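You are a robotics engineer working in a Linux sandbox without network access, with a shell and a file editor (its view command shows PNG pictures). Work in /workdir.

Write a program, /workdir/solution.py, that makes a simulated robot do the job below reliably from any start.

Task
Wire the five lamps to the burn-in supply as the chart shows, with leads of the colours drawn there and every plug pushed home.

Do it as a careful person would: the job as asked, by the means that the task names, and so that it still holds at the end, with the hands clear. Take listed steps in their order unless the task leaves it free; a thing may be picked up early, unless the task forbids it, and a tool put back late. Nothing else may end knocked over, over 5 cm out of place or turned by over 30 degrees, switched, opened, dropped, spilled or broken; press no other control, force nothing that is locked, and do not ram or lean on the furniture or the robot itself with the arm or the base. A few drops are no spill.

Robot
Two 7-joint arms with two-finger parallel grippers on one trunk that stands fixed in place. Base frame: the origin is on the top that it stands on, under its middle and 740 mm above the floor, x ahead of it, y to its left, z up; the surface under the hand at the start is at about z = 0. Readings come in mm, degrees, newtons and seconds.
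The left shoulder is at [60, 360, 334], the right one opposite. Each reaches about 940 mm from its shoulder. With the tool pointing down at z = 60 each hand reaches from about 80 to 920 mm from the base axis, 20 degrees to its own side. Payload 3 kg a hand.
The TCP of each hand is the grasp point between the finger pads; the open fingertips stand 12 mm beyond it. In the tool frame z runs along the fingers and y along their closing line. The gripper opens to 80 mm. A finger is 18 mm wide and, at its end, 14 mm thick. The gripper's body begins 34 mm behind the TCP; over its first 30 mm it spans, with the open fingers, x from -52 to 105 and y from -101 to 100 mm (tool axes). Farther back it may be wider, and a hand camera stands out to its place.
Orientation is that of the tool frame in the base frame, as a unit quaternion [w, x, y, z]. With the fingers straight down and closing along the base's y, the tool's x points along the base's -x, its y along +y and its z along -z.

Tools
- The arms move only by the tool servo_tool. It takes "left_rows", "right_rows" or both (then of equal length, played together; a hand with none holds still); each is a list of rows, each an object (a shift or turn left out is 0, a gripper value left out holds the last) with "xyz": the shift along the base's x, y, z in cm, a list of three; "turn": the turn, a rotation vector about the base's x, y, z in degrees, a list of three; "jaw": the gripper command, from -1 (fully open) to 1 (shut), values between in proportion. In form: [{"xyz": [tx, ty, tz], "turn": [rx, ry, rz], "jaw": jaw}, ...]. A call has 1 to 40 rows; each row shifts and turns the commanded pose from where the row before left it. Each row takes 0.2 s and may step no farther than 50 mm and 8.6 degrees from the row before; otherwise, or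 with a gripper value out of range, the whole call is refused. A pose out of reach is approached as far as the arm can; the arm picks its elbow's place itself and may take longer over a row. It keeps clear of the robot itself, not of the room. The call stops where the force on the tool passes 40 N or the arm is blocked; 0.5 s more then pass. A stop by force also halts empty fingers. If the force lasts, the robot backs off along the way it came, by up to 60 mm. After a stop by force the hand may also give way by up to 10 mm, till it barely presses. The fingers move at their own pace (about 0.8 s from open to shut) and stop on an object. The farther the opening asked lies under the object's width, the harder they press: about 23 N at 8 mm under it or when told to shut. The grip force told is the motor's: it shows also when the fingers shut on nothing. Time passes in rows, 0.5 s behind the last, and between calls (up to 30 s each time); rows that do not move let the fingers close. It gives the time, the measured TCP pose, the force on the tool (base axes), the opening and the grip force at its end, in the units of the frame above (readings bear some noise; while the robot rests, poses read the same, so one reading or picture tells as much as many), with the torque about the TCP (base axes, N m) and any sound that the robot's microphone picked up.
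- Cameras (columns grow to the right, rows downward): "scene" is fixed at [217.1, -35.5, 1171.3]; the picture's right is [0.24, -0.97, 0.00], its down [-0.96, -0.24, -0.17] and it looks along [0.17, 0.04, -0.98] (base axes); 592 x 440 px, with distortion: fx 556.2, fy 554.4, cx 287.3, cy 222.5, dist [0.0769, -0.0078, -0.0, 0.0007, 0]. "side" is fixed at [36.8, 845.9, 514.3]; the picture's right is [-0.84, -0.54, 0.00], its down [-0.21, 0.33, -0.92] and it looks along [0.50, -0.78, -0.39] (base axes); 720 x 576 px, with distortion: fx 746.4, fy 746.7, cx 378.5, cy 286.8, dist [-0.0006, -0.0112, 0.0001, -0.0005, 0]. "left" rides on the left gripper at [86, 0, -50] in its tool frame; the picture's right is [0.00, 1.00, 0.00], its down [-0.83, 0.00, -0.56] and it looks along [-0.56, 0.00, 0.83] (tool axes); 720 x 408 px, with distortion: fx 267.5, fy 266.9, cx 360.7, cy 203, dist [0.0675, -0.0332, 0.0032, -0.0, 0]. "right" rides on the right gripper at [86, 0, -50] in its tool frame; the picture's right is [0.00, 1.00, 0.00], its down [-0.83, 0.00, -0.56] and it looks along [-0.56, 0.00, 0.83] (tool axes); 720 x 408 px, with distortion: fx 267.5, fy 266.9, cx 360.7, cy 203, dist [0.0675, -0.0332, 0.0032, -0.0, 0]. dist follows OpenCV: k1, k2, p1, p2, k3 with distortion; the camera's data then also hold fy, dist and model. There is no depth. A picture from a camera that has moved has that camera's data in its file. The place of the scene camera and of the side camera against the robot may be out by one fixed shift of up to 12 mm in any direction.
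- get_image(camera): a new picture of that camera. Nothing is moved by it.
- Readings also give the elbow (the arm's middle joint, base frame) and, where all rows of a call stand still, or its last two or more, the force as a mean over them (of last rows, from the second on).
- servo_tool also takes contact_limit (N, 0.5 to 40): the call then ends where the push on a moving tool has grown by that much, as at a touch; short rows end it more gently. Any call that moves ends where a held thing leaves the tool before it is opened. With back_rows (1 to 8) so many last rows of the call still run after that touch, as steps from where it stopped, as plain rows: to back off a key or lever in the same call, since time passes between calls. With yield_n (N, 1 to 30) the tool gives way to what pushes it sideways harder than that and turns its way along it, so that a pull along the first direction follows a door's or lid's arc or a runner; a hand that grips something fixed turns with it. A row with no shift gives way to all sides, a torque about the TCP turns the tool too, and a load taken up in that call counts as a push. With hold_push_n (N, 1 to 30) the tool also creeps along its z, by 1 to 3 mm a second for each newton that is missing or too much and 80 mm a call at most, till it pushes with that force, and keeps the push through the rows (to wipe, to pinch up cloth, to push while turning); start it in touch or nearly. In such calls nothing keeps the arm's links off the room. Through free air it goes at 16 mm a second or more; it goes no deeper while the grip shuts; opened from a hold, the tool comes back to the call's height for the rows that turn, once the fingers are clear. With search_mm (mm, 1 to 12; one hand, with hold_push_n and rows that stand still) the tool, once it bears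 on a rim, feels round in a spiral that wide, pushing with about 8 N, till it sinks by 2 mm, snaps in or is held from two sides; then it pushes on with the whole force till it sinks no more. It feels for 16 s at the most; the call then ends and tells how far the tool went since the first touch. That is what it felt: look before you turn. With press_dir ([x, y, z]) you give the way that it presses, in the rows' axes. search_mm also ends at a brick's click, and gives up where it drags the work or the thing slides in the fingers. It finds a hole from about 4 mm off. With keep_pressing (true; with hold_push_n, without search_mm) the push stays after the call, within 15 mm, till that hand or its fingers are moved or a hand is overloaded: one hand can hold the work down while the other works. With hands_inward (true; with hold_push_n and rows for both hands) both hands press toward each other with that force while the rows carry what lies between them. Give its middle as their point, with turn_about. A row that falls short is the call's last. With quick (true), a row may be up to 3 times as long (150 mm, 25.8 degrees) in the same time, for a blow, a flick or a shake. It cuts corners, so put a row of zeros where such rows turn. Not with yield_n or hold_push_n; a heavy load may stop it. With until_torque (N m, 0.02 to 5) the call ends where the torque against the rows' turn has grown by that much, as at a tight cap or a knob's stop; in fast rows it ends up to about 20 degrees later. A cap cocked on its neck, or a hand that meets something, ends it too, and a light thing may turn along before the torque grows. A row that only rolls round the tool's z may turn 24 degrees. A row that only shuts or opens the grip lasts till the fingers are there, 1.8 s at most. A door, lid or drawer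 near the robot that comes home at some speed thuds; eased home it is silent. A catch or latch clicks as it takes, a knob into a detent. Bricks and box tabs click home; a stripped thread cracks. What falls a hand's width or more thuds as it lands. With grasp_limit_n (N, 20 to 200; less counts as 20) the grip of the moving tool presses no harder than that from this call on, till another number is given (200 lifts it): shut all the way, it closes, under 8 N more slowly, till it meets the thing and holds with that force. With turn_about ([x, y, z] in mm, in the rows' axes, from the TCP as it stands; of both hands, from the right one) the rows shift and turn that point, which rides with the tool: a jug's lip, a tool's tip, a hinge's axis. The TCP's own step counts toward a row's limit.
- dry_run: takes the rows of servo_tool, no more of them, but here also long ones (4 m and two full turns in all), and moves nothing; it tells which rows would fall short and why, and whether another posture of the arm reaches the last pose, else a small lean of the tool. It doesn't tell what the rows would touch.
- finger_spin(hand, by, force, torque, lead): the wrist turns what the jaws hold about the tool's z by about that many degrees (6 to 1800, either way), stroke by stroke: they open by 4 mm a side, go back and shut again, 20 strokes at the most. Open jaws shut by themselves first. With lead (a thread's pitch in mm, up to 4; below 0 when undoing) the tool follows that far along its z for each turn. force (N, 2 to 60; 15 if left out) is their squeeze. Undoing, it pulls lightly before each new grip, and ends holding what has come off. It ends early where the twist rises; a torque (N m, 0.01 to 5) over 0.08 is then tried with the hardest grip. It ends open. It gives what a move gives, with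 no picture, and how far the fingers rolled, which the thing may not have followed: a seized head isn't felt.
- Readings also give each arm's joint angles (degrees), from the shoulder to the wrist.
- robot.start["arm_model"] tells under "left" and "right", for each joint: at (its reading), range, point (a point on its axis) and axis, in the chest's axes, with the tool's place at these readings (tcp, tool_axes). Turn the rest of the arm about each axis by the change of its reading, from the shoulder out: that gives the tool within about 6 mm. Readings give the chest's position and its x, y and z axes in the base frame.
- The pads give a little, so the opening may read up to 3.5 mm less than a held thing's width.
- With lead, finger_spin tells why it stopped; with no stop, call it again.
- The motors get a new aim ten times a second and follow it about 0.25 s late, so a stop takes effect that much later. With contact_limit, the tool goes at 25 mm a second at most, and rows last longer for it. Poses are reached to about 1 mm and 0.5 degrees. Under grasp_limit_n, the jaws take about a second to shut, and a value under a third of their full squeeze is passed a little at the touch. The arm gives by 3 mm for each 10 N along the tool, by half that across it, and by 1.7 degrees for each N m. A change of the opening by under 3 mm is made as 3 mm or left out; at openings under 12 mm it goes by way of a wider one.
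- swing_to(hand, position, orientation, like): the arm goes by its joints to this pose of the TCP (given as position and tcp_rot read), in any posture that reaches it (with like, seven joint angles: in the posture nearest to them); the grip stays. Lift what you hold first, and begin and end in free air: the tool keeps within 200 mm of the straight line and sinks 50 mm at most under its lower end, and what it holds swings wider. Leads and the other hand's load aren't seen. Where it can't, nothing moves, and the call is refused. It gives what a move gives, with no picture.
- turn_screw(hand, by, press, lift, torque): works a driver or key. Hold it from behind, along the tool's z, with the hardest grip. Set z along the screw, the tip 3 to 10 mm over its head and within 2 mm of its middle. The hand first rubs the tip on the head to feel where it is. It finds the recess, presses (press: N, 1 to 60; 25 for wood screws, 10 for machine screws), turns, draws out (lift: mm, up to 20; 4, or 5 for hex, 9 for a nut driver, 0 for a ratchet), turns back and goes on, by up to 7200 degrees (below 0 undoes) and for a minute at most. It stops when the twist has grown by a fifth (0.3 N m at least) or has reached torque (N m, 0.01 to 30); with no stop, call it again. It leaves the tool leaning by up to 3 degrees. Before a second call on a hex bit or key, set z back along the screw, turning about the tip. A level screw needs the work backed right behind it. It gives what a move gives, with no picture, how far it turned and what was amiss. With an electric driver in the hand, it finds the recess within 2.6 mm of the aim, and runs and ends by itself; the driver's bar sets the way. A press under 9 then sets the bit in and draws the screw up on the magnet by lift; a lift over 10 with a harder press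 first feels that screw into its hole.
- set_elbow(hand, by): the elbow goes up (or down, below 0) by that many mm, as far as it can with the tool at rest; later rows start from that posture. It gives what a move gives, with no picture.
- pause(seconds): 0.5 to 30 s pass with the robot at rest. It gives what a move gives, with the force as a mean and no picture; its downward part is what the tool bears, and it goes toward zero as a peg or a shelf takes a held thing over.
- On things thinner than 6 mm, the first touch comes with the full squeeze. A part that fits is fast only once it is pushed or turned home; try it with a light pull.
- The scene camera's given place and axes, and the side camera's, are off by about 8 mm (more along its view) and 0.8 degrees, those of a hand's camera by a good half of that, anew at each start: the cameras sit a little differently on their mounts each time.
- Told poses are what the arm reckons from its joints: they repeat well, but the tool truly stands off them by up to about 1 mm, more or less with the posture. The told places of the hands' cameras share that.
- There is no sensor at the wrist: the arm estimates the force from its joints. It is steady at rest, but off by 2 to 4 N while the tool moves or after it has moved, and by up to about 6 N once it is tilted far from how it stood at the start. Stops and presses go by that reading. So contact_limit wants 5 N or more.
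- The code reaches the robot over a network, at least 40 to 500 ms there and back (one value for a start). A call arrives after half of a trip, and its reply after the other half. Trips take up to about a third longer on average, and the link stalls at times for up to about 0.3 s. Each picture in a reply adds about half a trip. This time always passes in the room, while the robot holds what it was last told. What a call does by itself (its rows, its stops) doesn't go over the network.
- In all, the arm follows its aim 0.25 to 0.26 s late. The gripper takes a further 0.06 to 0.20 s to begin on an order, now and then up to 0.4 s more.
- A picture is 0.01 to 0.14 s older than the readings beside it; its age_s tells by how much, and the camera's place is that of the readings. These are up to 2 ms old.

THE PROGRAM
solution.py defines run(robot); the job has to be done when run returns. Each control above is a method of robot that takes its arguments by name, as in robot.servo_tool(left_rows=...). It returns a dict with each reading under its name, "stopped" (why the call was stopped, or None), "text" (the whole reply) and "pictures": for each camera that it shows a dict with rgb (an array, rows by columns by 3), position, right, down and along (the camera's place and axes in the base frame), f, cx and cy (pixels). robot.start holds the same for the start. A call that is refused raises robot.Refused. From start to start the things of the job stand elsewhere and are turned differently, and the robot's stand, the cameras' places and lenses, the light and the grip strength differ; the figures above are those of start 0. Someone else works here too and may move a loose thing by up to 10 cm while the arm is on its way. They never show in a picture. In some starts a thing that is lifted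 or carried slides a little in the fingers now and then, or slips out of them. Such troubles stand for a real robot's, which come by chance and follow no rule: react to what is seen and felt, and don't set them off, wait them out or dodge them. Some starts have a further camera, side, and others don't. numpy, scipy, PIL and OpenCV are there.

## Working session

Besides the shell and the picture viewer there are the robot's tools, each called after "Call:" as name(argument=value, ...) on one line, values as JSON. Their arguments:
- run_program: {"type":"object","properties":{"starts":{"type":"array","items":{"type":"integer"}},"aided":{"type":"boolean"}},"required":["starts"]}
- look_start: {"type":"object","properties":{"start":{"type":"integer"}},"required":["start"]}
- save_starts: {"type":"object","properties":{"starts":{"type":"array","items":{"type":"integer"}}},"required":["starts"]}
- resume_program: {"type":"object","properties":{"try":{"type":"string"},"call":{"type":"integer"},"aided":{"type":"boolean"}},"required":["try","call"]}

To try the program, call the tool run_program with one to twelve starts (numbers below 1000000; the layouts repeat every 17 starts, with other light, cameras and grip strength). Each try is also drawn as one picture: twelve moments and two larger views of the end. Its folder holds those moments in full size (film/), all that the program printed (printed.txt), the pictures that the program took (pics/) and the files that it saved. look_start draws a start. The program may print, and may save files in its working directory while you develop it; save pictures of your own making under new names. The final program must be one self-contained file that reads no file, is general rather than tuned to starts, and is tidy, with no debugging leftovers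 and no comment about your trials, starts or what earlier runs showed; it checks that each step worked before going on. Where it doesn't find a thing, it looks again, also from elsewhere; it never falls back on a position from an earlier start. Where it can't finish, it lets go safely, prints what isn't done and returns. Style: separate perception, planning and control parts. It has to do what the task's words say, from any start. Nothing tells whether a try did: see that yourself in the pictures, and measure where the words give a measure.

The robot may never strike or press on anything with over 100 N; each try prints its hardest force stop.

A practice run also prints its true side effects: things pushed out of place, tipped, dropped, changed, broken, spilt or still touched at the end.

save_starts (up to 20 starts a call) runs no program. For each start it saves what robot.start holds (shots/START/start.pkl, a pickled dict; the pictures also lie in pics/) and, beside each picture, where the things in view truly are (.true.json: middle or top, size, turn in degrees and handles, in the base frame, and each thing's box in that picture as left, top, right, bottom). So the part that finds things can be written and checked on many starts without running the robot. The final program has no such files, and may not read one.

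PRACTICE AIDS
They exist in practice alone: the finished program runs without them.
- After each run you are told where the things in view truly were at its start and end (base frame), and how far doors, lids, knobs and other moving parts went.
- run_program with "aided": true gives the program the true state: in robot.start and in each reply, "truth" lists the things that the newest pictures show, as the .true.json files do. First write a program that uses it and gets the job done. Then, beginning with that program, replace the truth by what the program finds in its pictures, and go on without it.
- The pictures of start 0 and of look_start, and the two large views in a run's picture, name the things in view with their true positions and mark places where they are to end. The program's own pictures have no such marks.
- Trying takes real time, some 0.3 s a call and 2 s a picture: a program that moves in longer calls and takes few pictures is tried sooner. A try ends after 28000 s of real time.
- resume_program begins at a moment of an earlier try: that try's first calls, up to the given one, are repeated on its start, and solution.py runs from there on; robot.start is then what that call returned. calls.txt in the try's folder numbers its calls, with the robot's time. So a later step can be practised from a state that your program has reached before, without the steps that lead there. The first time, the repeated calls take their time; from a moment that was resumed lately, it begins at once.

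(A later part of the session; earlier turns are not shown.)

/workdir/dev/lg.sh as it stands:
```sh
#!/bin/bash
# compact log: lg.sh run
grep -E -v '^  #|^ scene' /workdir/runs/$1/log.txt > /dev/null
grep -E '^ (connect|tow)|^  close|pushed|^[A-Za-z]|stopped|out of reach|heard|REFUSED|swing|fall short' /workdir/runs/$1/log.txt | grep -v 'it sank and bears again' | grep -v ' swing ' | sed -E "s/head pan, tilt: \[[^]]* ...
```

View /workdir/runs/042_start151/film.png

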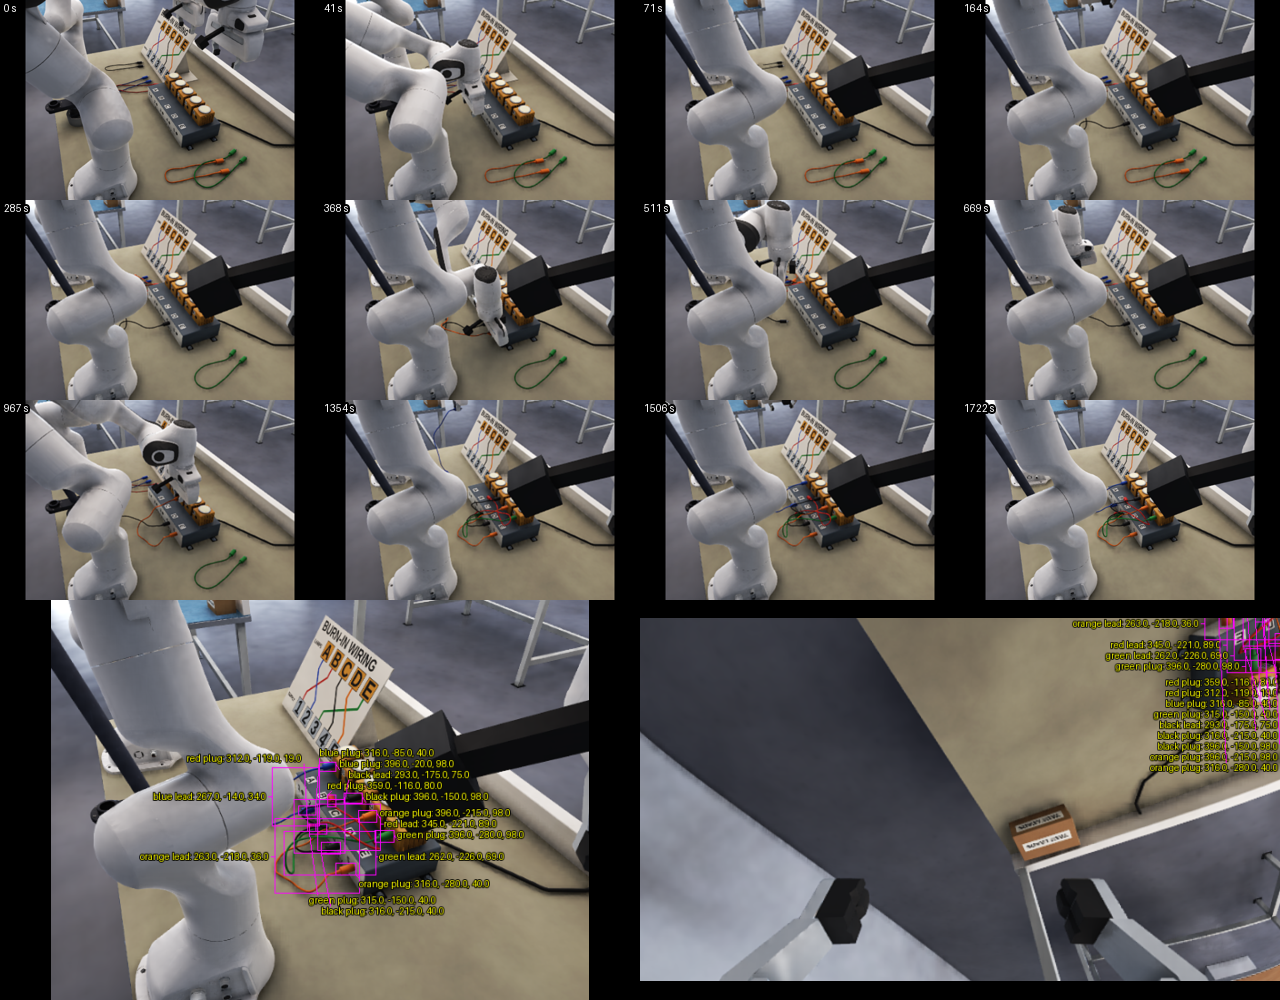

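```bash
cd /workdir; cat dev/mm.py; cat dev/lq.sh; grep -n " scene" runs/042_start151/log.txt | cut -c1-260; cat runs/042_start151/printed.txt | tail -30 | cut -c1-250
```

```text
# mm.py RUN:k,k,k ... : mosaics of chosen surveys of several runs (cropped)
from lib import *; from shots import *; import sys,re
st=2.0; ims=[]
for arg in sys.argv[1:]:
    run,ks=arg.split(':'); L=load(run); log=open(f'/workdir/runs/{run}/log.txt').read().split('\n'); sv=[];cur=[]
    for l in log:
        m=re.search(r'shot(\d+)',l)
        if m and 'survey' in L[int(m[1])]['by']: cur.append(L[int(m[1])])
        if l.startswith(' scene'): sv.append([cur,[]]); cur=[]
        if sv and l.startswith((' connect',' tow')): sv[-1][1].append(l)
    xs=np.arange(600,70,-st); ys=np.arange(460,-540,-st); G=grid([0,0,5],heading(0),heading(90),xs,ys)
    px=lambda p:(int((460-p[1])/st),int((600-p[0])/st))
    for k in map(int,ks.split(',')):
        shots,notes=sv[k]; im=np.zeros(G.shape,np.float32); best=np.full(G.shape[:2],1e9)
        for s in shots[:3] if len(shots)<4 else [shots[0],shots[1],shots[4]]:
            v=View(s['pic']); d=np.linalg.norm((G-v.position)[...,:2]*[.5,1],axis=-1); d[~(v.shows(G)&(v.project(G)[...,1]<v.finger_row))]=1e9
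            c=v.sample(G); c*=np.array([170,160,135])/np.median(c[d<1e8],axis=0)
            im[d<best]=c[d<best]; best=np.minimum(best,d)
        im=np.clip(im,0,255).astype(np.uint8); t=run[-2:]+':'+str(k)
        for n in notes:
            A=[np.array(x.replace(',',' ').split(),float) for x in re.findall(r'\[([-0-9., ]+)\]',n)]
            t+=' '+n.split()[0]+' '+' '.join(re.findall(r"'(\w+)'",n)[:2]); cv2.circle(im,px(A[0]),9,(255,255,0),1)
            if 'None' not in n[-6:]: cv2.drawMarker(im,px(A[-1]),(255,0,255),0,12,1)
        cv2.putText(im,t,(4,14),0,.5,(0,255,255),1); ims.append(im)
save('a.png',tile(ims,3))
#!/bin/bash
/workdir/dev/lg.sh $1 ${2:-150} | grep -v "^ close '" | grep -v 'set_e\|heard: snap\|pushed again\|p=\[[^]]*, 1[0-9]\.[0-9]\] .*changed by\|^ #.* dry ' | sed -E 's/ j=\[[^]]*\]//; s/stopped in row [0-9]+ \([a-z ]*\): //; s/\(\[/[/g; s/\]\)/]/g' | awk '/^ (connect|tow)|^UNPLUG/{n++} {print}'
34: scene [('green', 506.0, -462.0, 17, 0.9, 55), ('green', 493.0, -420.0, 17, 0.9, 6), ('blue', 376.0, 187.0, 5, 0.86, 67), ('red', 404.0, 99.0, -23, 0.86, 67), ('red', 372.0, 57.0, -17, 0.85, 67), ('blue', 379.0, 142.0, 2, 0.84, 67), ('black', 395.0, 310.0, 
62: scene [('green', 506.0, -462.0, 17, 0.89, 55), ('green', 493.0, -420.0, 17, 0.89, 6), ('blue', 374.0, 187.0, 7, 0.89, 67), ('black', 189.0, 30.0, 91, 0.87, 32), ('red', 404.0, 99.0, -23, 0.86, 67), ('red', 372.0, 57.0, -17, 0.84, 67), ('blue', 379.0, 142.0
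91: scene [('black', 190.0, 29.0, 91, 0.92, 32), ('green', 491.0, -425.0, 24, 0.9, 67), ('green', 505.0, -465.0, 17, 0.9, 67), ('red', 404.0, 99.0, -23, 0.86, 67), ('blue', 376.0, 187.0, 5, 0.85, 40), ('blue', 379.0, 142.0, 3, 0.85, 20), ('orange', 331.0, 217.
136: scene [('green', 492.0, -422.0, 25, 0.89, 67), ('green', 505.0, -462.0, 17, 0.89, 67), ('blue', 374.0, 188.0, 7, 0.89, 67), ('black', 189.0, 30.0, 91, 0.88, 16), ('orange', 228.0, 19.0, 75, 0.87, 67), ('red', 404.0, 98.0, -22, 0.85, 67), ('blue', 379.0, 1
173: scene [('green', 506.0, -462.0, 18, 0.9, 67), ('green', 492.0, -422.0, 24, 0.9, 67), ('blue', 374.0, 188.0, 7, 0.88, 67), ('blue', 374.0, 141.0, 7, 0.84, 67), ('red', 404.0, 98.0, -23, 0.84, 67), ('black', 164.0, -54.0, 12, 0.82, 12), ('black', 244.0, -13
201: scene [('black', 187.0, 89.0, 50, 0.92, 63), ('green', 506.0, -462.0, 17, 0.9, 67), ('green', 492.0, -422.0, 25, 0.9, 67), ('red', 372.0, 57.0, -19, 0.84, 67), ('blue', 376.0, 188.0, 5, 0.78, 67), ('orange', 432.0, 92.0, -43, 0.78, 7), ('red', 404.0, 99.0
230: scene [('green', 506.0, -462.0, 17, 0.89, 67), ('green', 492.0, -422.0, 25, 0.89, 67), ('blue', 374.0, 188.0, 8, 0.87, 67), ('red', 404.0, 99.0, -20, 0.86, 67), ('orange', 207.0, 71.0, -94, 0.85, 67), ('orange', 226.0, -25.0, -168, 0.85, 67), ('red', 373.
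261: scene [('black', 188.0, 89.0, 50, 0.92, 63), ('green', 506.0, -462.0, 17, 0.91, 67), ('green', 492.0, -422.0, 24, 0.89, 67), ('orange', 357.0, 243.0, 60, 0.87, 33), ('red', 404.0, 99.0, -20, 0.87, 67), ('blue', 378.0, 144.0, 8, 0.86, 67), ('blue', 376.0, 
292: scene [('black', 188.0, 88.0, 50, 0.91, 63), ('green', 506.0, -462.0, 18, 0.9, 67), ('green', 492.0, -422.0, 24, 0.88, 67), ('orange', 230.0, 2.0, 77, 0.87, 64), ('blue', 373.0, 187.0, 9, 0.86, 19), ('red', 404.0, 99.0, -21, 0.86, 11), ('blue', 378.0, 143
324: scene [('black', 188.0, 90.0, 50, 0.91, 63), ('green', 506.0, -462.0, 17, 0.9, 67), ('green', 492.0, -422.0, 24, 0.9, 67), ('blue', 373.0, 187.0, 8, 0.87, 22), ('blue', 378.0, 143.0, 10, 0.86, 40), ('red', 404.0, 99.0, -21, 0.85, 67), ('red', 373.0, 57.0,
358: scene [('black', 188.0, 89.0, 50, 0.93, 63), ('green', 241.0, 169.0, 159, 0.9, 64), ('red', 404.0, 99.0, -21, 0.87, 67), ('blue', 374.0, 186.0, 8, 0.86, 18), ('blue', 378.0, 143.0, 10, 0.85, 40), ('red', 373.0, 57.0, -20, 0.85, 67)]
395: scene [('blue', 374.0, 187.0, 6, 0.89, 67), ('black', 188.0, 89.0, 49, 0.88, 63), ('blue', 404.0, 57.0, -4, 0.83, 67), ('red', 316.0, -124.0, 115, 0.69, 1)]
420: scene [('blue', 376.0, 188.0, 4, 0.86, 67), ('blue', 404.0, 57.0, -4, 0.83, 67), ('red', 315.0, -124.0, 119, 0.68, 1)]
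447: scene [('blue', 306.0, 220.0, 65, 0.88, 63), ('red', 315.0, -123.0, 118, 0.7, 1)]
464: scene [('blue', 306.0, 220.0, 66, 0.89, 63), ('red', 315.0, -123.0, 119, 0.69, 1)]
490: scene [('red', 315.0, -124.0, 120, 0.7, 1)]
507: scene [('red', 315.0, -123.0, 119, 0.67, 1)]
533: scene [('red', 314.0, -120.0, 117, 0.72, 1)]
550: scene [('red', 314.0, -120.0, 117, 0.68, 1)]
576: scene [('red', 314.0, -120.0, 118, 0.69, 1)]
593: scene [('red', 314.0, -120.0, 118, 0.7, 1)]
REGRIP
FAILED push orange
FAILED lay orange
FAILED lay orange
PUTBACK orange stopped in row 10 (left hand): the force on the tool changed by as much as was asked; the commanded pose now lies on the row's line, as far along as the tool got
inspect 1
REGRIP
REGRIP
REGRIP
UNPLUG ('black', 'lamp')
FAILED lay black
UNPLUG ('black', 'lamp')
FAILED lay black
Not done: no way was found to take the remaining leads. Leads not known to be wired: red
real time 1001 cpu 74
```

```bash
cd /workdir/dev; python3 mm.py 042_start151:8,9,10,11,12,13; sed -n 350,400p ../runs/042_start151/log.txt | cut -c1-220
```

```text
  #296 servo r t=1128 p=[269.4, -150.9, 380.2] F=[-0.3, 0.7, -0.9] w=79.6 j=[2, -39, 26, 141, 25, 98, 19]
  #297 image right shot51
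  #298 servo r t=1131 p=[379.4, -501.1, 379.4] F=[-2.3, 0.3, 0.3] w=79.6 j=[0, -43, -12, 151, -30, 70, -89]
  #299 image right shot52
  #300 swing r t=1134 p=[170.3, -770.3, 559.8] F=[1.1, 0.9, -0.4] w=79.6 j=[-72, -22, -2, 108, -1, 94, -44]
  #301 servo l t=1140 p=[377.9, 199.8, 379.5] F=[-0.6, -0.7, 0.7] w=79.8 j=[-15, -41, 42, 140, 7, 80, -74]
  #302 image left shot53
  #303 swing l t=1143 p=[169.8, 770.3, 560.1] F=[1.2, -1.6, 0.7] w=79.8 j=[-72, -22, -2, 108, -1, 94, -44]
 scene [('black', 188.0, 89.0, 50, 0.93, 63), ('green', 241.0, 169.0, 159, 0.9, 64), ('red', 404.0, 99.0, -21, 0.87, 67), ('blue', 374.0, 186.0, 8, 0.86, 18), ('blue', 378.0, 143.0, 10, 0.85, 40), ('red', 373.0, 57.0, -2
  #304 dry every row is in reach
 connect Hold(colour='green', hand='right', pose=Pose(xyz=array([243. , 168.2,  14.5]), yaw=159.20283125972588, pitch=0.0), opening=28.0, cost=3.3894403708012923, place=array([241.1, 168.9,   7. ]), yaw=159.2028312597258
  #305 servo r t=1152 p=[258.4, 153.1, 198.3] F=[0.9, -0.3, 0.5] w=79.6 j=[12, 20, 58, 125, -23, 46, -74]
  #306 servo r t=1154 p=[243.2, 168.5, 108.4] F=[-0.3, -0.7, 0.6] w=79.6 j=[25, 32, 46, 123, -37, 39, -63]
  #307 image right shot54
  close Hold(colour='green', hand='right', pose=Pose(xyz=array([242.3, 168.6,  14.5]), yaw=156.1458470931209, pitch=0.0), opening=28.0, cost=3.4587604835657038, place=array([240.5, 169.4,   7. ]), yaw=156.1458470931209, 
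  #308 servo r t=1156 p=[242.9, 168.4, 30.9] F=[0.0, -1.1, -0.7] w=28.1 j=[32, 41, 36, 120, -45, 33, -55]
  #309 servo r t=1157 p=[243.0, 168.3, 19.9] F=[-0.1, -0.5, 1.7] w=28.1 j=[33, 42, 35, 120, -46, 32, -54]
  STOPPED "stopped in row 10 (right hand): the force on the tool changed by as much as was asked; the commanded pose now lies on the row's line, as far along as the tool got"
  #310 servo r t=1159 p=[243.6, 169.3, 16.1] F=[-0.8, 0.6, 0.8] w=28.1 j=[34, 43, 34, 119, -47, 32, -54] stopped in row 10 (right hand): the force on the tool changed by as much as was asked; the commanded pose now lies 
  #311 servo r t=1160 p=[243.6, 169.3, 17.2] F=[-0.7, -0.1, 0.2] w=28.1 j=[34, 43, 34, 119, -47, 32, -54]
  #312 servo r t=1163 p=[243.6, 169.1, 17.2] F=[-0.7, -0.8, -0.1] w=14.0 j=[34, 43, 34, 119, -47, 32, -54]
  #313 servo r t=1188 p=[365.0, -278.9, 165.4] F=[-0.4, 0.5, -1.2] w=13.8 j=[-10, -24, 31, 170, 23, 34, 0]
  #314 servo r t=1192 p=[365.4, -278.6, 105.8] F=[0.5, -1.0, 1.0] w=13.8 j=[-15, -9, 35, 171, 17, 17, 3]
  #315 servo r t=1194 p=[377.0, -278.7, 105.3] F=[-0.6, -0.6, -0.9] w=13.8 j=[-17, -7, 35, 169, 14, 17, 5]
  #316 servo r t=1202 p=[389.2, -279.9, 109.5] F=[-4.5, 1.6, 0.0] w=13.5 j=[-19, -6, 35, 166, 10, 21, 8] the right tool went since the first touch: [2.6, -0.8, 4.6] stopped in row 3 (right hand): it sank and bears again,
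  #317 servo r t=1204 p=[389.6, -279.9, 108.5] F=[-22.0, -1.2, 7.3] w=13.5 j=[-18, -6, 35, 166, 10, 19, 7]
  #318 servo r t=1207 p=[390.9, -279.7, 104.5] F=[-21.5, 0.7, 5.6] w=13.5 j=[-20, -5, 37, 171, 5, 6, 12]
  #319 servo r t=1209 p=[395.4, -280.1, 101.2] F=[-22.4, -1.7, -1.3] w=13.3 j=[-65, -5, 79, 173, -7, -6, 23] heard: snap
REGRIP
  #320 servo r t=1211 p=[395.3, -280.2, 101.2] F=[-0.6, -1.1, -0.7] w=22.4 j=[-65, -5, 79, 173, -7, -6, 22]
  #321 servo r t=1213 p=[391.4, -277.9, 108.4] F=[-0.3, -1.5, -1.9] w=22.1 j=[-21, -6, 38, 167, 11, 18, 7]
  #322 servo r t=1214 p=[386.0, -278.5, 105.9] F=[-0.6, -1.4, -1.0] w=21.8 j=[-20, -6, 38, 168, 12, 17, 6]
  #323 servo r t=1216 p=[384.7, -280.5, 105.3] F=[-2.5, -7.8, 0.5] w=14.8 j=[-21, -6, 38, 168, 12, 17, 6]
  #324 servo r t=1218 p=[386.2, -280.4, 104.0] F=[-22.2, -8.1, 5.7] w=14.8 j=[-21, -5, 38, 167, 10, 18, 7]
   pushed green right [-4.2 -2.  -1.5] 1
  #325 servo r t=1220 p=[384.9, -281.3, 104.7] F=[0.3, -1.0, 0.5] w=27.8 j=[-21, -6, 38, 167, 11, 18, 7]
  #326 servo r t=1222 p=[378.3, -278.8, 165.5] F=[1.1, -0.6, -0.7] w=27.8 j=[-13, -22, 32, 168, 22, 33, -1]
  #327 servo r t=1225 p=[269.5, -151.0, 380.3] F=[-0.1, -1.3, 0.0] w=79.8 j=[-3, -40, 31, 141, 26, 100, 16]
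  #328 image right shot55
  #329 servo r t=1229 p=[379.9, -501.7, 379.4] F=[0.3, 0.3, 0.2] w=79.8 j=[-5, -42, -8, 151, -27, 69, -92]
  #330 image right shot56
  #331 swing r t=1232 p=[170.3, -770.4, 559.6] F=[0.4, -0.6, 0.1] w=79.8 j=[-72, -22, -2, 108, -1, 94, -44]
  #332 servo l t=1237 p=[380.5, 198.2, 379.9] F=[0.2, 0.4, 1.6] w=79.8 j=[-16, -41, 42, 140, 7, 79, -74]
  #333 image left shot57
  #334 swing l t=1240 p=[170.0, 770.2, 559.9] F=[-0.5, 1.0, -1.5] w=79.8 j=[-72, -22, -2, 108, -1, 94, -44]
 scene [('blue', 374.0, 187.0, 6, 0.89, 67), ('black', 188.0, 89.0, 49, 0.88, 63), ('blue', 404.0, 57.0, -4, 0.83, 67), ('red', 316.0, -124.0, 115, 0.69, 1)]
  #335 dry every row is in reach
 connect Hold(colour='black', hand='right', pose=Pose(xyz=array([187.1,  87.7,  14.5]), yaw=49.2519307672991, pitch=0.0), opening=28.0, cost=0.4639969674760702, place=array([188.4,  89.2,   7. ]), yaw=49.251930767299115,
  #336 servo r t=1249 p=[186.6, 87.7, 109.8] F=[0.3, 0.2, 0.8] w=79.8 j=[-29, -38, 109, 140, 58, 42, -14]
  #337 image right shot58
  close Hold(colour='black', hand='right', pose=Pose(xyz=array([185. ,  91.2,  14.5]), yaw=49.76756492126698, pitch=0.0), opening=28.0, cost=0.3051836348523693, place=array([186.3,  92.7,   7. ]), yaw=49.76756492126697, 
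```

View /workdir/v/a.png

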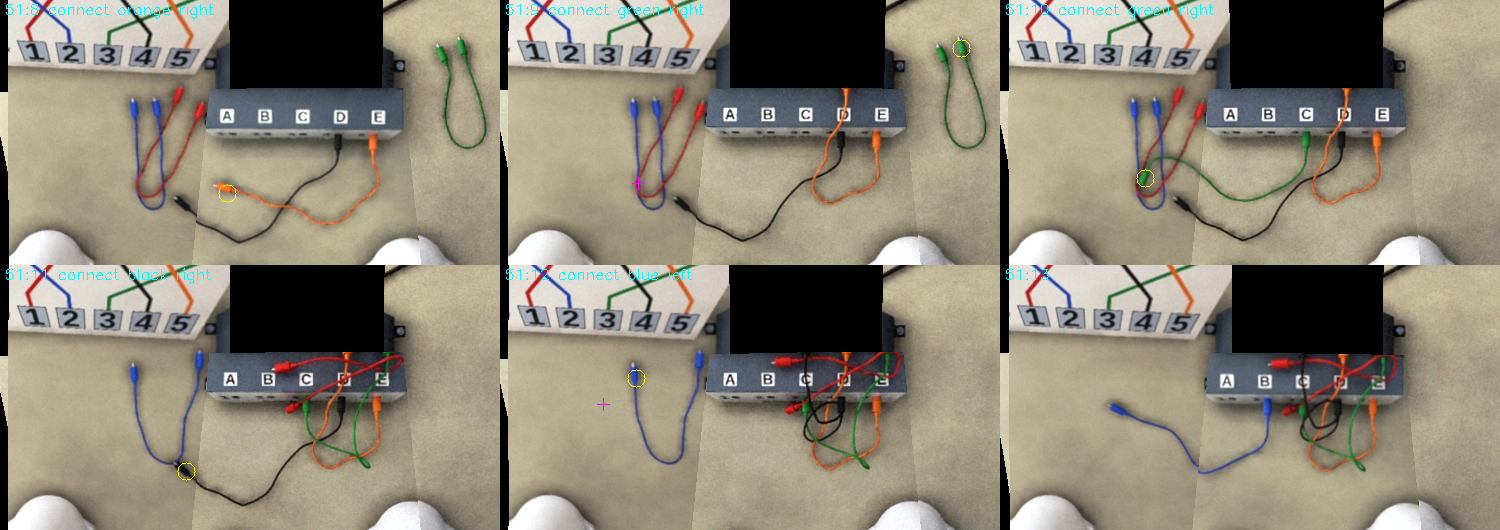

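```bash
cd /workdir; cat src/00_head.py; cat src/13_leads.py src/14_scene.py
```

```text
"""Wire the five lamps to the burn-in supply as the chart shows.

The chart is read and the supply is located with the hands' cameras. Then, over and over, the table is mapped, a plug
is chosen, grasped after a second look from close by, and pressed into its socket till it is heard to snap in.
A lead whose plugs cannot be grasped is first laid out afresh. At the end all ten plugs are checked.

Lengths are in mm, angles in degrees and forces in newtons, in the robot's base frame unless said otherwise.
"""
import re
from collections import Counter, namedtuple
from contextlib import suppress
from heapq import merge
from itertools import chain, islice, product

import cv2
import numpy as np
from scipy.ndimage import map_coordinates
from scipy.optimize import least_squares, minimize
from scipy.spatial import ConvexHull, cKDTree
from scipy.spatial.transform import Rotation

UP, NOWHERE = np.array([0.0, 0.0, 1.0]), np.zeros((0, 3))

# The robot.
HANDS = ("left", "right")
SIDE = {"left": 1, "right": -1}
SHOULDER, WRIST = np.array([60.0, 360.0, 334.0]), 210.0
FINGERS_DOWN = np.diag([-1.0, 1.0, -1.0])
FINGERTIP_FROM_CAMERA = np.array([0.0, 28.0, 94.0])

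# The supply and its lamps, in its own frame: from the foot of its front face's middle, x into the face.
SOCKET_PITCH, SOCKET_RADIUS = 65.0, 7.0
SOCKETS = {
    "supply": np.array([[0.0, SOCKET_PITCH * (2 - i), 40.0] for i in range(5)]),
    "lamp": np.array([[80.0, SOCKET_PITCH * (2 - i), 98.0] for i in range(5)]),
}
LENS_X, LENS_Z, LENS_RADIUS = 109.0, 132.0, 19.0
TABLE_HALF_WIDTH, TABLE_BEHIND_SUPPLY = 740.0, 290.0

# The chart: its lean, the pitch of its columns, and how far up its face the lamps' tiles and the lines' ends are.
CHART_LEAN, CHART_PITCH, CHART_TILES = np.radians(28.0), 66.7, 229.0
CHART_STUBS = {"lamp": 191.0, "supply": 86.0}

# The leads. Hues and saturations are relative to the background; a plug's lengths count from its body's middle.
COLOURS = ("red", "orange", "green", "blue", "black")
HUES = np.array([0.0, -28.0, -145.0, 103.0])
EDGE_SATURATIONS = (0.55, 0.6, 0.36, 0.63)
PLUG_RADIUS, PLUG_FRONT, PLUG_BACK, PLUG_END, PIN = 7.0, 14.0, 12.0, 24.0, 10.0
CABLE_LENGTH, CABLE_RADIUS, SHADOW_WIDTH, TRACE_STEP = 400.0, 2.0, 6.0, 6.0

# Holds: how the fingers are set, what they read with a plug or a cable between them, and what a hold may cost.
GRASP_OPENING, GRASP_HEIGHT, GRASP_BEHIND = 28.0, 14.5, 2.0
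PINCH_PITCHES = (0.0, -15.0, 18.0, 32.0)
PLUG_WIDTHS, CABLE_WIDTHS = (12.0, 14.9), (0.7, 4.4)
FAIR_GRASP, WORST_GRASP, MOVING_COST = 4.0, 6.5, 2.0

# Ways: their heights, and their distances from things, from the other arm's shoulder and from the supply.
LOOK_HEIGHT, TOW_HEIGHT, OVER_LAMPS, TRAVEL_HEIGHT = 110.0, 110.0, 180.0, 320.0
HANG_HEIGHT, HANG_BEHIND, HOIST = 440.0, 55.0, 140.0
CABLE_DROP, CABLE_RECOIL = 88.0, 42.0
CLEARANCE, STAND_OFF = 4.0, 26.0
LOW_BERTH, HIGH_BERTH, SUPPLY_BERTH = 275.0, 330.0, (-40.0, 200.0)

SNAG_FORCE, PUSH_FORCE = 12.0, 22.0
MOST_STEPS = 60


# ----------------------------------------------------------------------------------------------------------------------
# Geometry
# ----------------------------------------------------------------------------------------------------------------------


def other(hand):
    return HANDS[1 - HANDS.index(hand)]


def turn(axis, degrees):
    """The matrix of a turn about "y" or "z"."""
    c, s = np.cos(np.radians(degrees)), np.sin(np.radians(degrees))
    return np.array([[c, -s, 0], [s, c, 0], [0, 0, 1]] if axis == "z" else [[c, 0, s], [0, 1, 0], [-s, 0, c]])


def heading(yaw):
    return np.array([np.cos(np.radians(yaw)), np.sin(np.radians(yaw)), 0.0])


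def bearing(vector):
    return float(np.degrees(np.arctan2(vector[1], vector[0])))


def wrap(degrees):
    return (degrees + 180.0) % 360.0 - 180.0


class Frame:
    """A frame standing on the table: an origin and a turn about the vertical."""

    def __init__(self, x, y, yaw):
        self.origin, self.yaw = np.array([x, y, 0.0]), yaw
        self.axes = turn("z", yaw)

    def world(self, points):
        return np.asarray(points, float) @ self.axes.T + self.origin

    def local(self, points):
        return (np.asarray(points, float) - self.origin) @ self.axes


class Pose(namedtuple("Pose", "xyz yaw pitch", defaults=(0.0, 0.0))):
    """A hand's pose. With no yaw and pitch, the fingers point down and close along y."""

    @property
    def axes(self):
        return turn("z", self.yaw) @ turn("y", self.pitch) @ FINGERS_DOWN

    def shifted(self, shift):
        return self._replace(xyz=np.asarray(self.xyz, float) + shift)

    def at_height(self, z):
        return self._replace(xyz=np.array([self.xyz[0], self.xyz[1], z]))


def pose_at(x, y, z, yaw=0.0, pitch=0.0):
    return Pose(np.array([x, y, z], float), yaw, pitch)


def lattice(xs, ys, zs):
    return np.array(list(product(xs, ys, zs)), float)


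def box(low, high):
    return lattice(*zip(low, high))


def line(start, end, pitch=12.0):
    return np.linspace(start, end, int(np.linalg.norm(end - start) / pitch) + 2)


def grid(origin, u_axis, v_axis, u_values, v_values):
    """Points of a plane; rows run along u, columns along v."""
    return (np.asarray(origin, float) + np.asarray(u_values)[:, None, None] * u_axis
            + np.asarray(v_values)[None, :, None] * v_axis)


def thinned(points, cell=2.0):
    """One of the points for each cell of the table."""
    return points[np.unique(np.round(points[:, :2] / cell), axis=0, return_index=True)[1]]


class Solid:
    """A convex obstacle."""

    def __init__(self, corners):
        planes = np.unique(ConvexHull(corners).equations.round(5), axis=0).astype(np.float32)
        self.normals, self.offsets = planes[:, :3], planes[:, 3]

    def clearance(self, points):
        return (np.asarray(points, np.float32) @ self.normals.T + self.offsets).max(axis=-1)

    def hides(self, eye, points, margin):
        """Which of the points lie behind the solid, or in it, as seen from the eye."""
        enter, leave = np.zeros(points.shape[:-1]), np.ones(points.shape[:-1])
        for normal, offset in zip(self.normals, self.offsets - margin):
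            near, far = eye @ normal + offset, points @ normal + offset
            crossing = near / np.where(far == near, 1e-9, near - far)
            if near > 0:
                enter = np.maximum(enter, np.where(far < near, crossing, 2.0))
            else:
                leave = np.minimum(leave, np.where(far > near, crossing, 1.0))
        return enter <= leave


def supply_solids(supply):
    parts = [((0, -173, 0), (171, 173, 69)), ((79, -161, 69), (141, 161, 135)),
             ((17, -199, 0), (45, 199, 12)), ((125, -199, 0), (153, 199, 12))]
    return [Solid(supply.world(box(*part))) for part in parts]


def on_chart(along, up):
    """A point of the chart's face, in the chart's frame."""
    along, up = np.broadcast_arrays(along, up)
    return np.stack([up * np.sin(CHART_LEAN), along, up * np.cos(CHART_LEAN)], -1)


def chart_solid(chart):
    sides = np.array([-178.0, 246.0])
    foot, top = on_chart(sides, 0.0), on_chart(sides, 303.0)
    return Solid(chart.world(np.vstack([foot, top, foot + [195, 0, 0]])))


WORK_AREA = Solid(box((-20, -640, 0), (640, 640, 100)))
ROBOT_SOLIDS = [Solid(box((-90, -70, 0), (70, 70, 600)))] + [
    Solid(box((-100, 360 * side - 105, 0), (140, 360 * side + 100, 400))) for side in (1, -1)]


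Plug = namedtuple("Plug", "colour xyz yaw score")


def plug_template(sight):
    """Points round a plug, in the level plane of its axis, and weights: positive on its outline's inside."""
    along, across = np.meshgrid(np.arange(-35.5, 26.0), np.arange(-15.5, 16.0))
    points = np.stack([along, across, 0 * along], -1).reshape(-1, 3)
    ray = points[:, None] + np.linspace(-7, 7, 15)[:, None] * sight / sight[2]
    x, r = ray[..., 0], np.hypot(ray[..., 1], ray[..., 2])
    body = np.maximum(r - PLUG_RADIUS, np.maximum(x - PLUG_FRONT, -PLUG_BACK - x))
    tail = np.maximum(r - np.interp(x, [-PLUG_END - 1, -PLUG_END, -PLUG_BACK], [2.0, 2.7, 4.2]), x)
    outside = np.minimum(body, tail).min(axis=1)
    weights = np.clip(-outside, -1, 1)[outside < 4]
    return points[outside < 4], weights / weights[weights > 0].sum()


PLUG_FROM_ABOVE = plug_template(UP)


class TableMap:
    """What one picture shows of the leads, as a top-down map with a layer for each colour."""

    def __init__(self, view, low, high, step, solids, height=PLUG_RADIUS):
        self.eye, self.low, self.step = view.position, np.asarray(low[:2], float), step
        self.points = grid([0, 0, height], heading(0), heading(90),
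                           np.arange(low[0], high[0], step), np.arange(low[1], high[1], step))
        self.seen = view.shows(self.points) & (view.project(self.points)[..., 1] < view.finger_row)
        for solid in solids:
            self.seen[self.seen] = ~solid.hides(view.position, self.points[self.seen], 3.0)
        rgb = view.sample(self.points)
        ratio = rgb / np.maximum(np.median(rgb[self.seen], axis=0), 1) if self.seen.any() else np.ones_like(rgb)
        ratio = cv2.GaussianBlur(ratio, None, 0.6)
        saturation = np.ptp(ratio, axis=-1) / (ratio.mean(axis=-1) + 0.1)
        hue = nearest_hue(ratio)
        self.layers = {colour: np.clip(1.2 * saturation / level - 0.7, 0, 1) * (hue == index) * self.seen
                       for index, (colour, level) in enumerate(zip(COLOURS, EDGE_SATURATIONS))}
        light = ratio.max(axis=-1)
        disc = cv2.getStructuringElement(cv2.MORPH_ELLIPSE, (2 * int(15 / step) + 1,) * 2)
        around = cv2.dilate(np.minimum(light, 1.1) * self.seen, disc)
        around = cv2.erode(np.where(self.seen, around, 9).astype(np.float32), disc)
        shade, plain = light / np.maximum(around, 0.15), np.clip(1 - 2 * sum(self.layers.values()), 0, 1) * self.seen
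        self.layers["black"] = np.clip((0.72 - shade) / 0.32, 0, 1) * plain
        self.shadowless = {**self.layers, "black": np.clip((0.56 - shade) / 0.2, 0, 1) * plain}
        self.soft = {colour: cv2.GaussianBlur(layer, None, 1.5 / step) for colour, layer in self.layers.items()}
        self.thick = {colour: cv2.GaussianBlur(layer, None, 4.0 / step) for colour, layer in self.layers.items()}

    def values(self, image, points):
        """What one of the map's images holds at the points."""
        cells = (np.asarray(points)[..., :2] - self.low) / self.step
        return map_coordinates(image, np.moveaxis(cells, -1, 0), order=1)

    def marks(self, colour):
        """The places that show this colour."""
        return self.points[self.layers[colour] > (0.65 if colour == "black" else 0.3)]

    def plugs(self, colour):
        """The plugs of this colour."""
        thick, found = self.thick[colour].copy(), []
        for _ in range(6):
            if thick.max() < 0.6:
                break
            place = self.points[np.unravel_index(thick.argmax(), thick.shape)]
            plug = self.fit_plug(colour, place)
            thick[np.linalg.norm(self.points - place, axis=-1) < 12] = 0
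            if plug.score > 0.66 and all(np.linalg.norm(plug.xyz - other.xyz) > 10 for other in found):
                found.append(plug)
                thick[np.linalg.norm(self.points - plug.xyz, axis=-1) < 22] = 0
        return found

    def fit_plug(self, colour, place):
        """The plug whose outline best fits what shows round a place."""
        def misfit(values, template):
            return -self.values(self.shadowless[colour], Frame(*values).world(template[0])) @ template[1]

        starts = [np.r_[(place + shift * heading(yaw))[:2], yaw]
                  for yaw in range(-180, 180, 15) for shift in (-7, 0, 7)]
        best, fits = min(starts, key=lambda values: misfit(values, PLUG_FROM_ABOVE)), []
        for guess in (best, best + [0, 0, 180]):
            template = plug_template((place - self.eye) @ turn("z", guess[2]))
            simplex = guess + np.vstack([np.zeros(3), np.diag([3, 3, 6])])
            fits.append(minimize(misfit, guess, args=(template,), method="Nelder-Mead",
                                 options={"initial_simplex": simplex, "xatol": 0.1, "fatol": 1e-3}))
        fit = min(fits, key=lambda fit: fit.fun)
        return Plug(colour, np.r_[fit.x[:2], place[2]], wrap(fit.x[2]), -fit.fun)


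def seat_cover(view, supply, row, index, colour):
    """How fully a socket's place is covered by a plug of this colour, seen from above."""
    socket = SOCKETS[row][index]
    middle = supply.world([-40, 0, 0])
    table = TableMap(view, middle - [160, 220, 0], middle + [160, 220, 0], 1.0, [], socket[2])
    body = supply.world(grid(socket, -heading(0), heading(90), np.arange(6.0, 25.0), np.arange(-4.0, 5.0)))
    return float(table.values(table.layers[colour], body).mean())


class Scene:
    """The loose plugs and the cables that some maps show together."""

    def __init__(self, maps, supply):
        self.maps, self.plugs = maps, []
        for plug in sorted((plug for table in maps for colour in COLOURS for plug in table.plugs(colour)),
                           key=lambda plug: -plug.score):
            if all(other.colour != plug.colour or np.linalg.norm(other.xyz - plug.xyz) > 12 for other in self.plugs):
                self.plugs.append(plug)
        self.marks = {colour: thinned(np.vstack([table.marks(colour) for table in maps])) for colour in COLOURS}
        coloured = cKDTree(np.vstack([self.marks[colour] for colour in COLOURS[:-1]]))
        x, y, _ = supply.local(self.marks["black"]).T
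        power_cord = (x > 165) & (y > -450) & (y < 150)
        off_table = (x > TABLE_BEHIND_SUPPLY) | (np.abs(y) > TABLE_HALF_WIDTH)
        shadow = coloured.query(self.marks["black"])[0] <= SHADOW_WIDTH
        self.marks["black"] = self.marks["black"][~(power_cord | off_table | shadow)]

    def plugs_of(self, colour):
        return [plug for plug in self.plugs if plug.colour == colour][:2]

    def others(self, colour):
        """The marks of all leads but this one."""
        return np.vstack([self.marks[other] for other in COLOURS if other != colour])

    def other_plugs(self, colour):
        """The places of the other leads' plugs, ready for asking how far off they lie."""
        return cKDTree(np.vstack([NOWHERE] + [plug.xyz for plug in self.plugs if plug.colour != colour]))

    def tree(self, colours):
        """The marks of some leads, ready for asking how far off they lie."""
        return cKDTree(np.vstack([NOWHERE] + [self.marks[colour] for colour in colours]))

    def touches(self, colour, others, gap):
        """Whether a lead comes within a gap of some others."""
        return bool(np.sum(self.tree(others).query(self.marks[colour])[0] < gap) > 3)

    def seen(self, points):
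        """Which of the points show in some map."""
        return np.max([table.values(table.seen.astype(np.float32), points) for table in self.maps], axis=0) > 0.5

    def strength(self, colour, points):
        return np.max([table.values(table.soft[colour], points) for table in self.maps], axis=0)

    def trace(self, colour, start, yaw):
        """Points along a cable, TRACE_STEP apart, followed straight on through crossings."""
        bends, ahead = np.arange(-36.0, 37.0, 4.0), np.arange(2.0, 25.0, 2.0)
        weights = np.exp(-ahead / 12) / np.exp(-ahead / 12).sum()
        path = [np.asarray(start, float)]
        while len(path) < CABLE_LENGTH / TRACE_STEP:
            ways = np.array([heading(yaw + bend) for bend in bends])
            support = self.strength(colour, path[-1] + ways[:, None] * ahead[:, None]) @ weights
            best = (support * (1 - (bends / 70) ** 2)).argmax()
            if support[best] < 0.1:
                break
            yaw += bends[best]
            path.append(path[-1] + TRACE_STEP * ways[best])

    def cable_of(self, plug):
        return self.trace(plug.colour, plug.xyz - PLUG_END * heading(plug.yaw), plug.yaw + 180)

    def piece(self, colour, near):
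        """The middle and bearing of the cable where it passes a place, and how unlike a line it is there; or None."""
        marks = self.marks[colour]
        gaps = np.linalg.norm((marks - near)[:, :2], axis=1)
        if not len(marks) or gaps.min() > 25:
            return None
        piece = marks[np.linalg.norm(marks - marks[gaps.argmin()], axis=1) < 12]
        if len(piece) < 8:
            return None
        spread, axes = np.linalg.eigh(np.cov(piece[:, :2].T))
        return piece.mean(axis=0), bearing(axes[:, 1]), spread[0] / spread[1]

    def length_to_plug(self, colour, start, yaw):
        """How far it is along a cable to the middle of a plug; infinite where none shows."""
        path = self.trace(colour, start, yaw)
        thick = np.max([table.values(table.thick[colour], path) for table in self.maps], axis=0) > 0.74
        return thick.argmax() * TRACE_STEP + PLUG_RADIUS if thick.any() else np.inf
```

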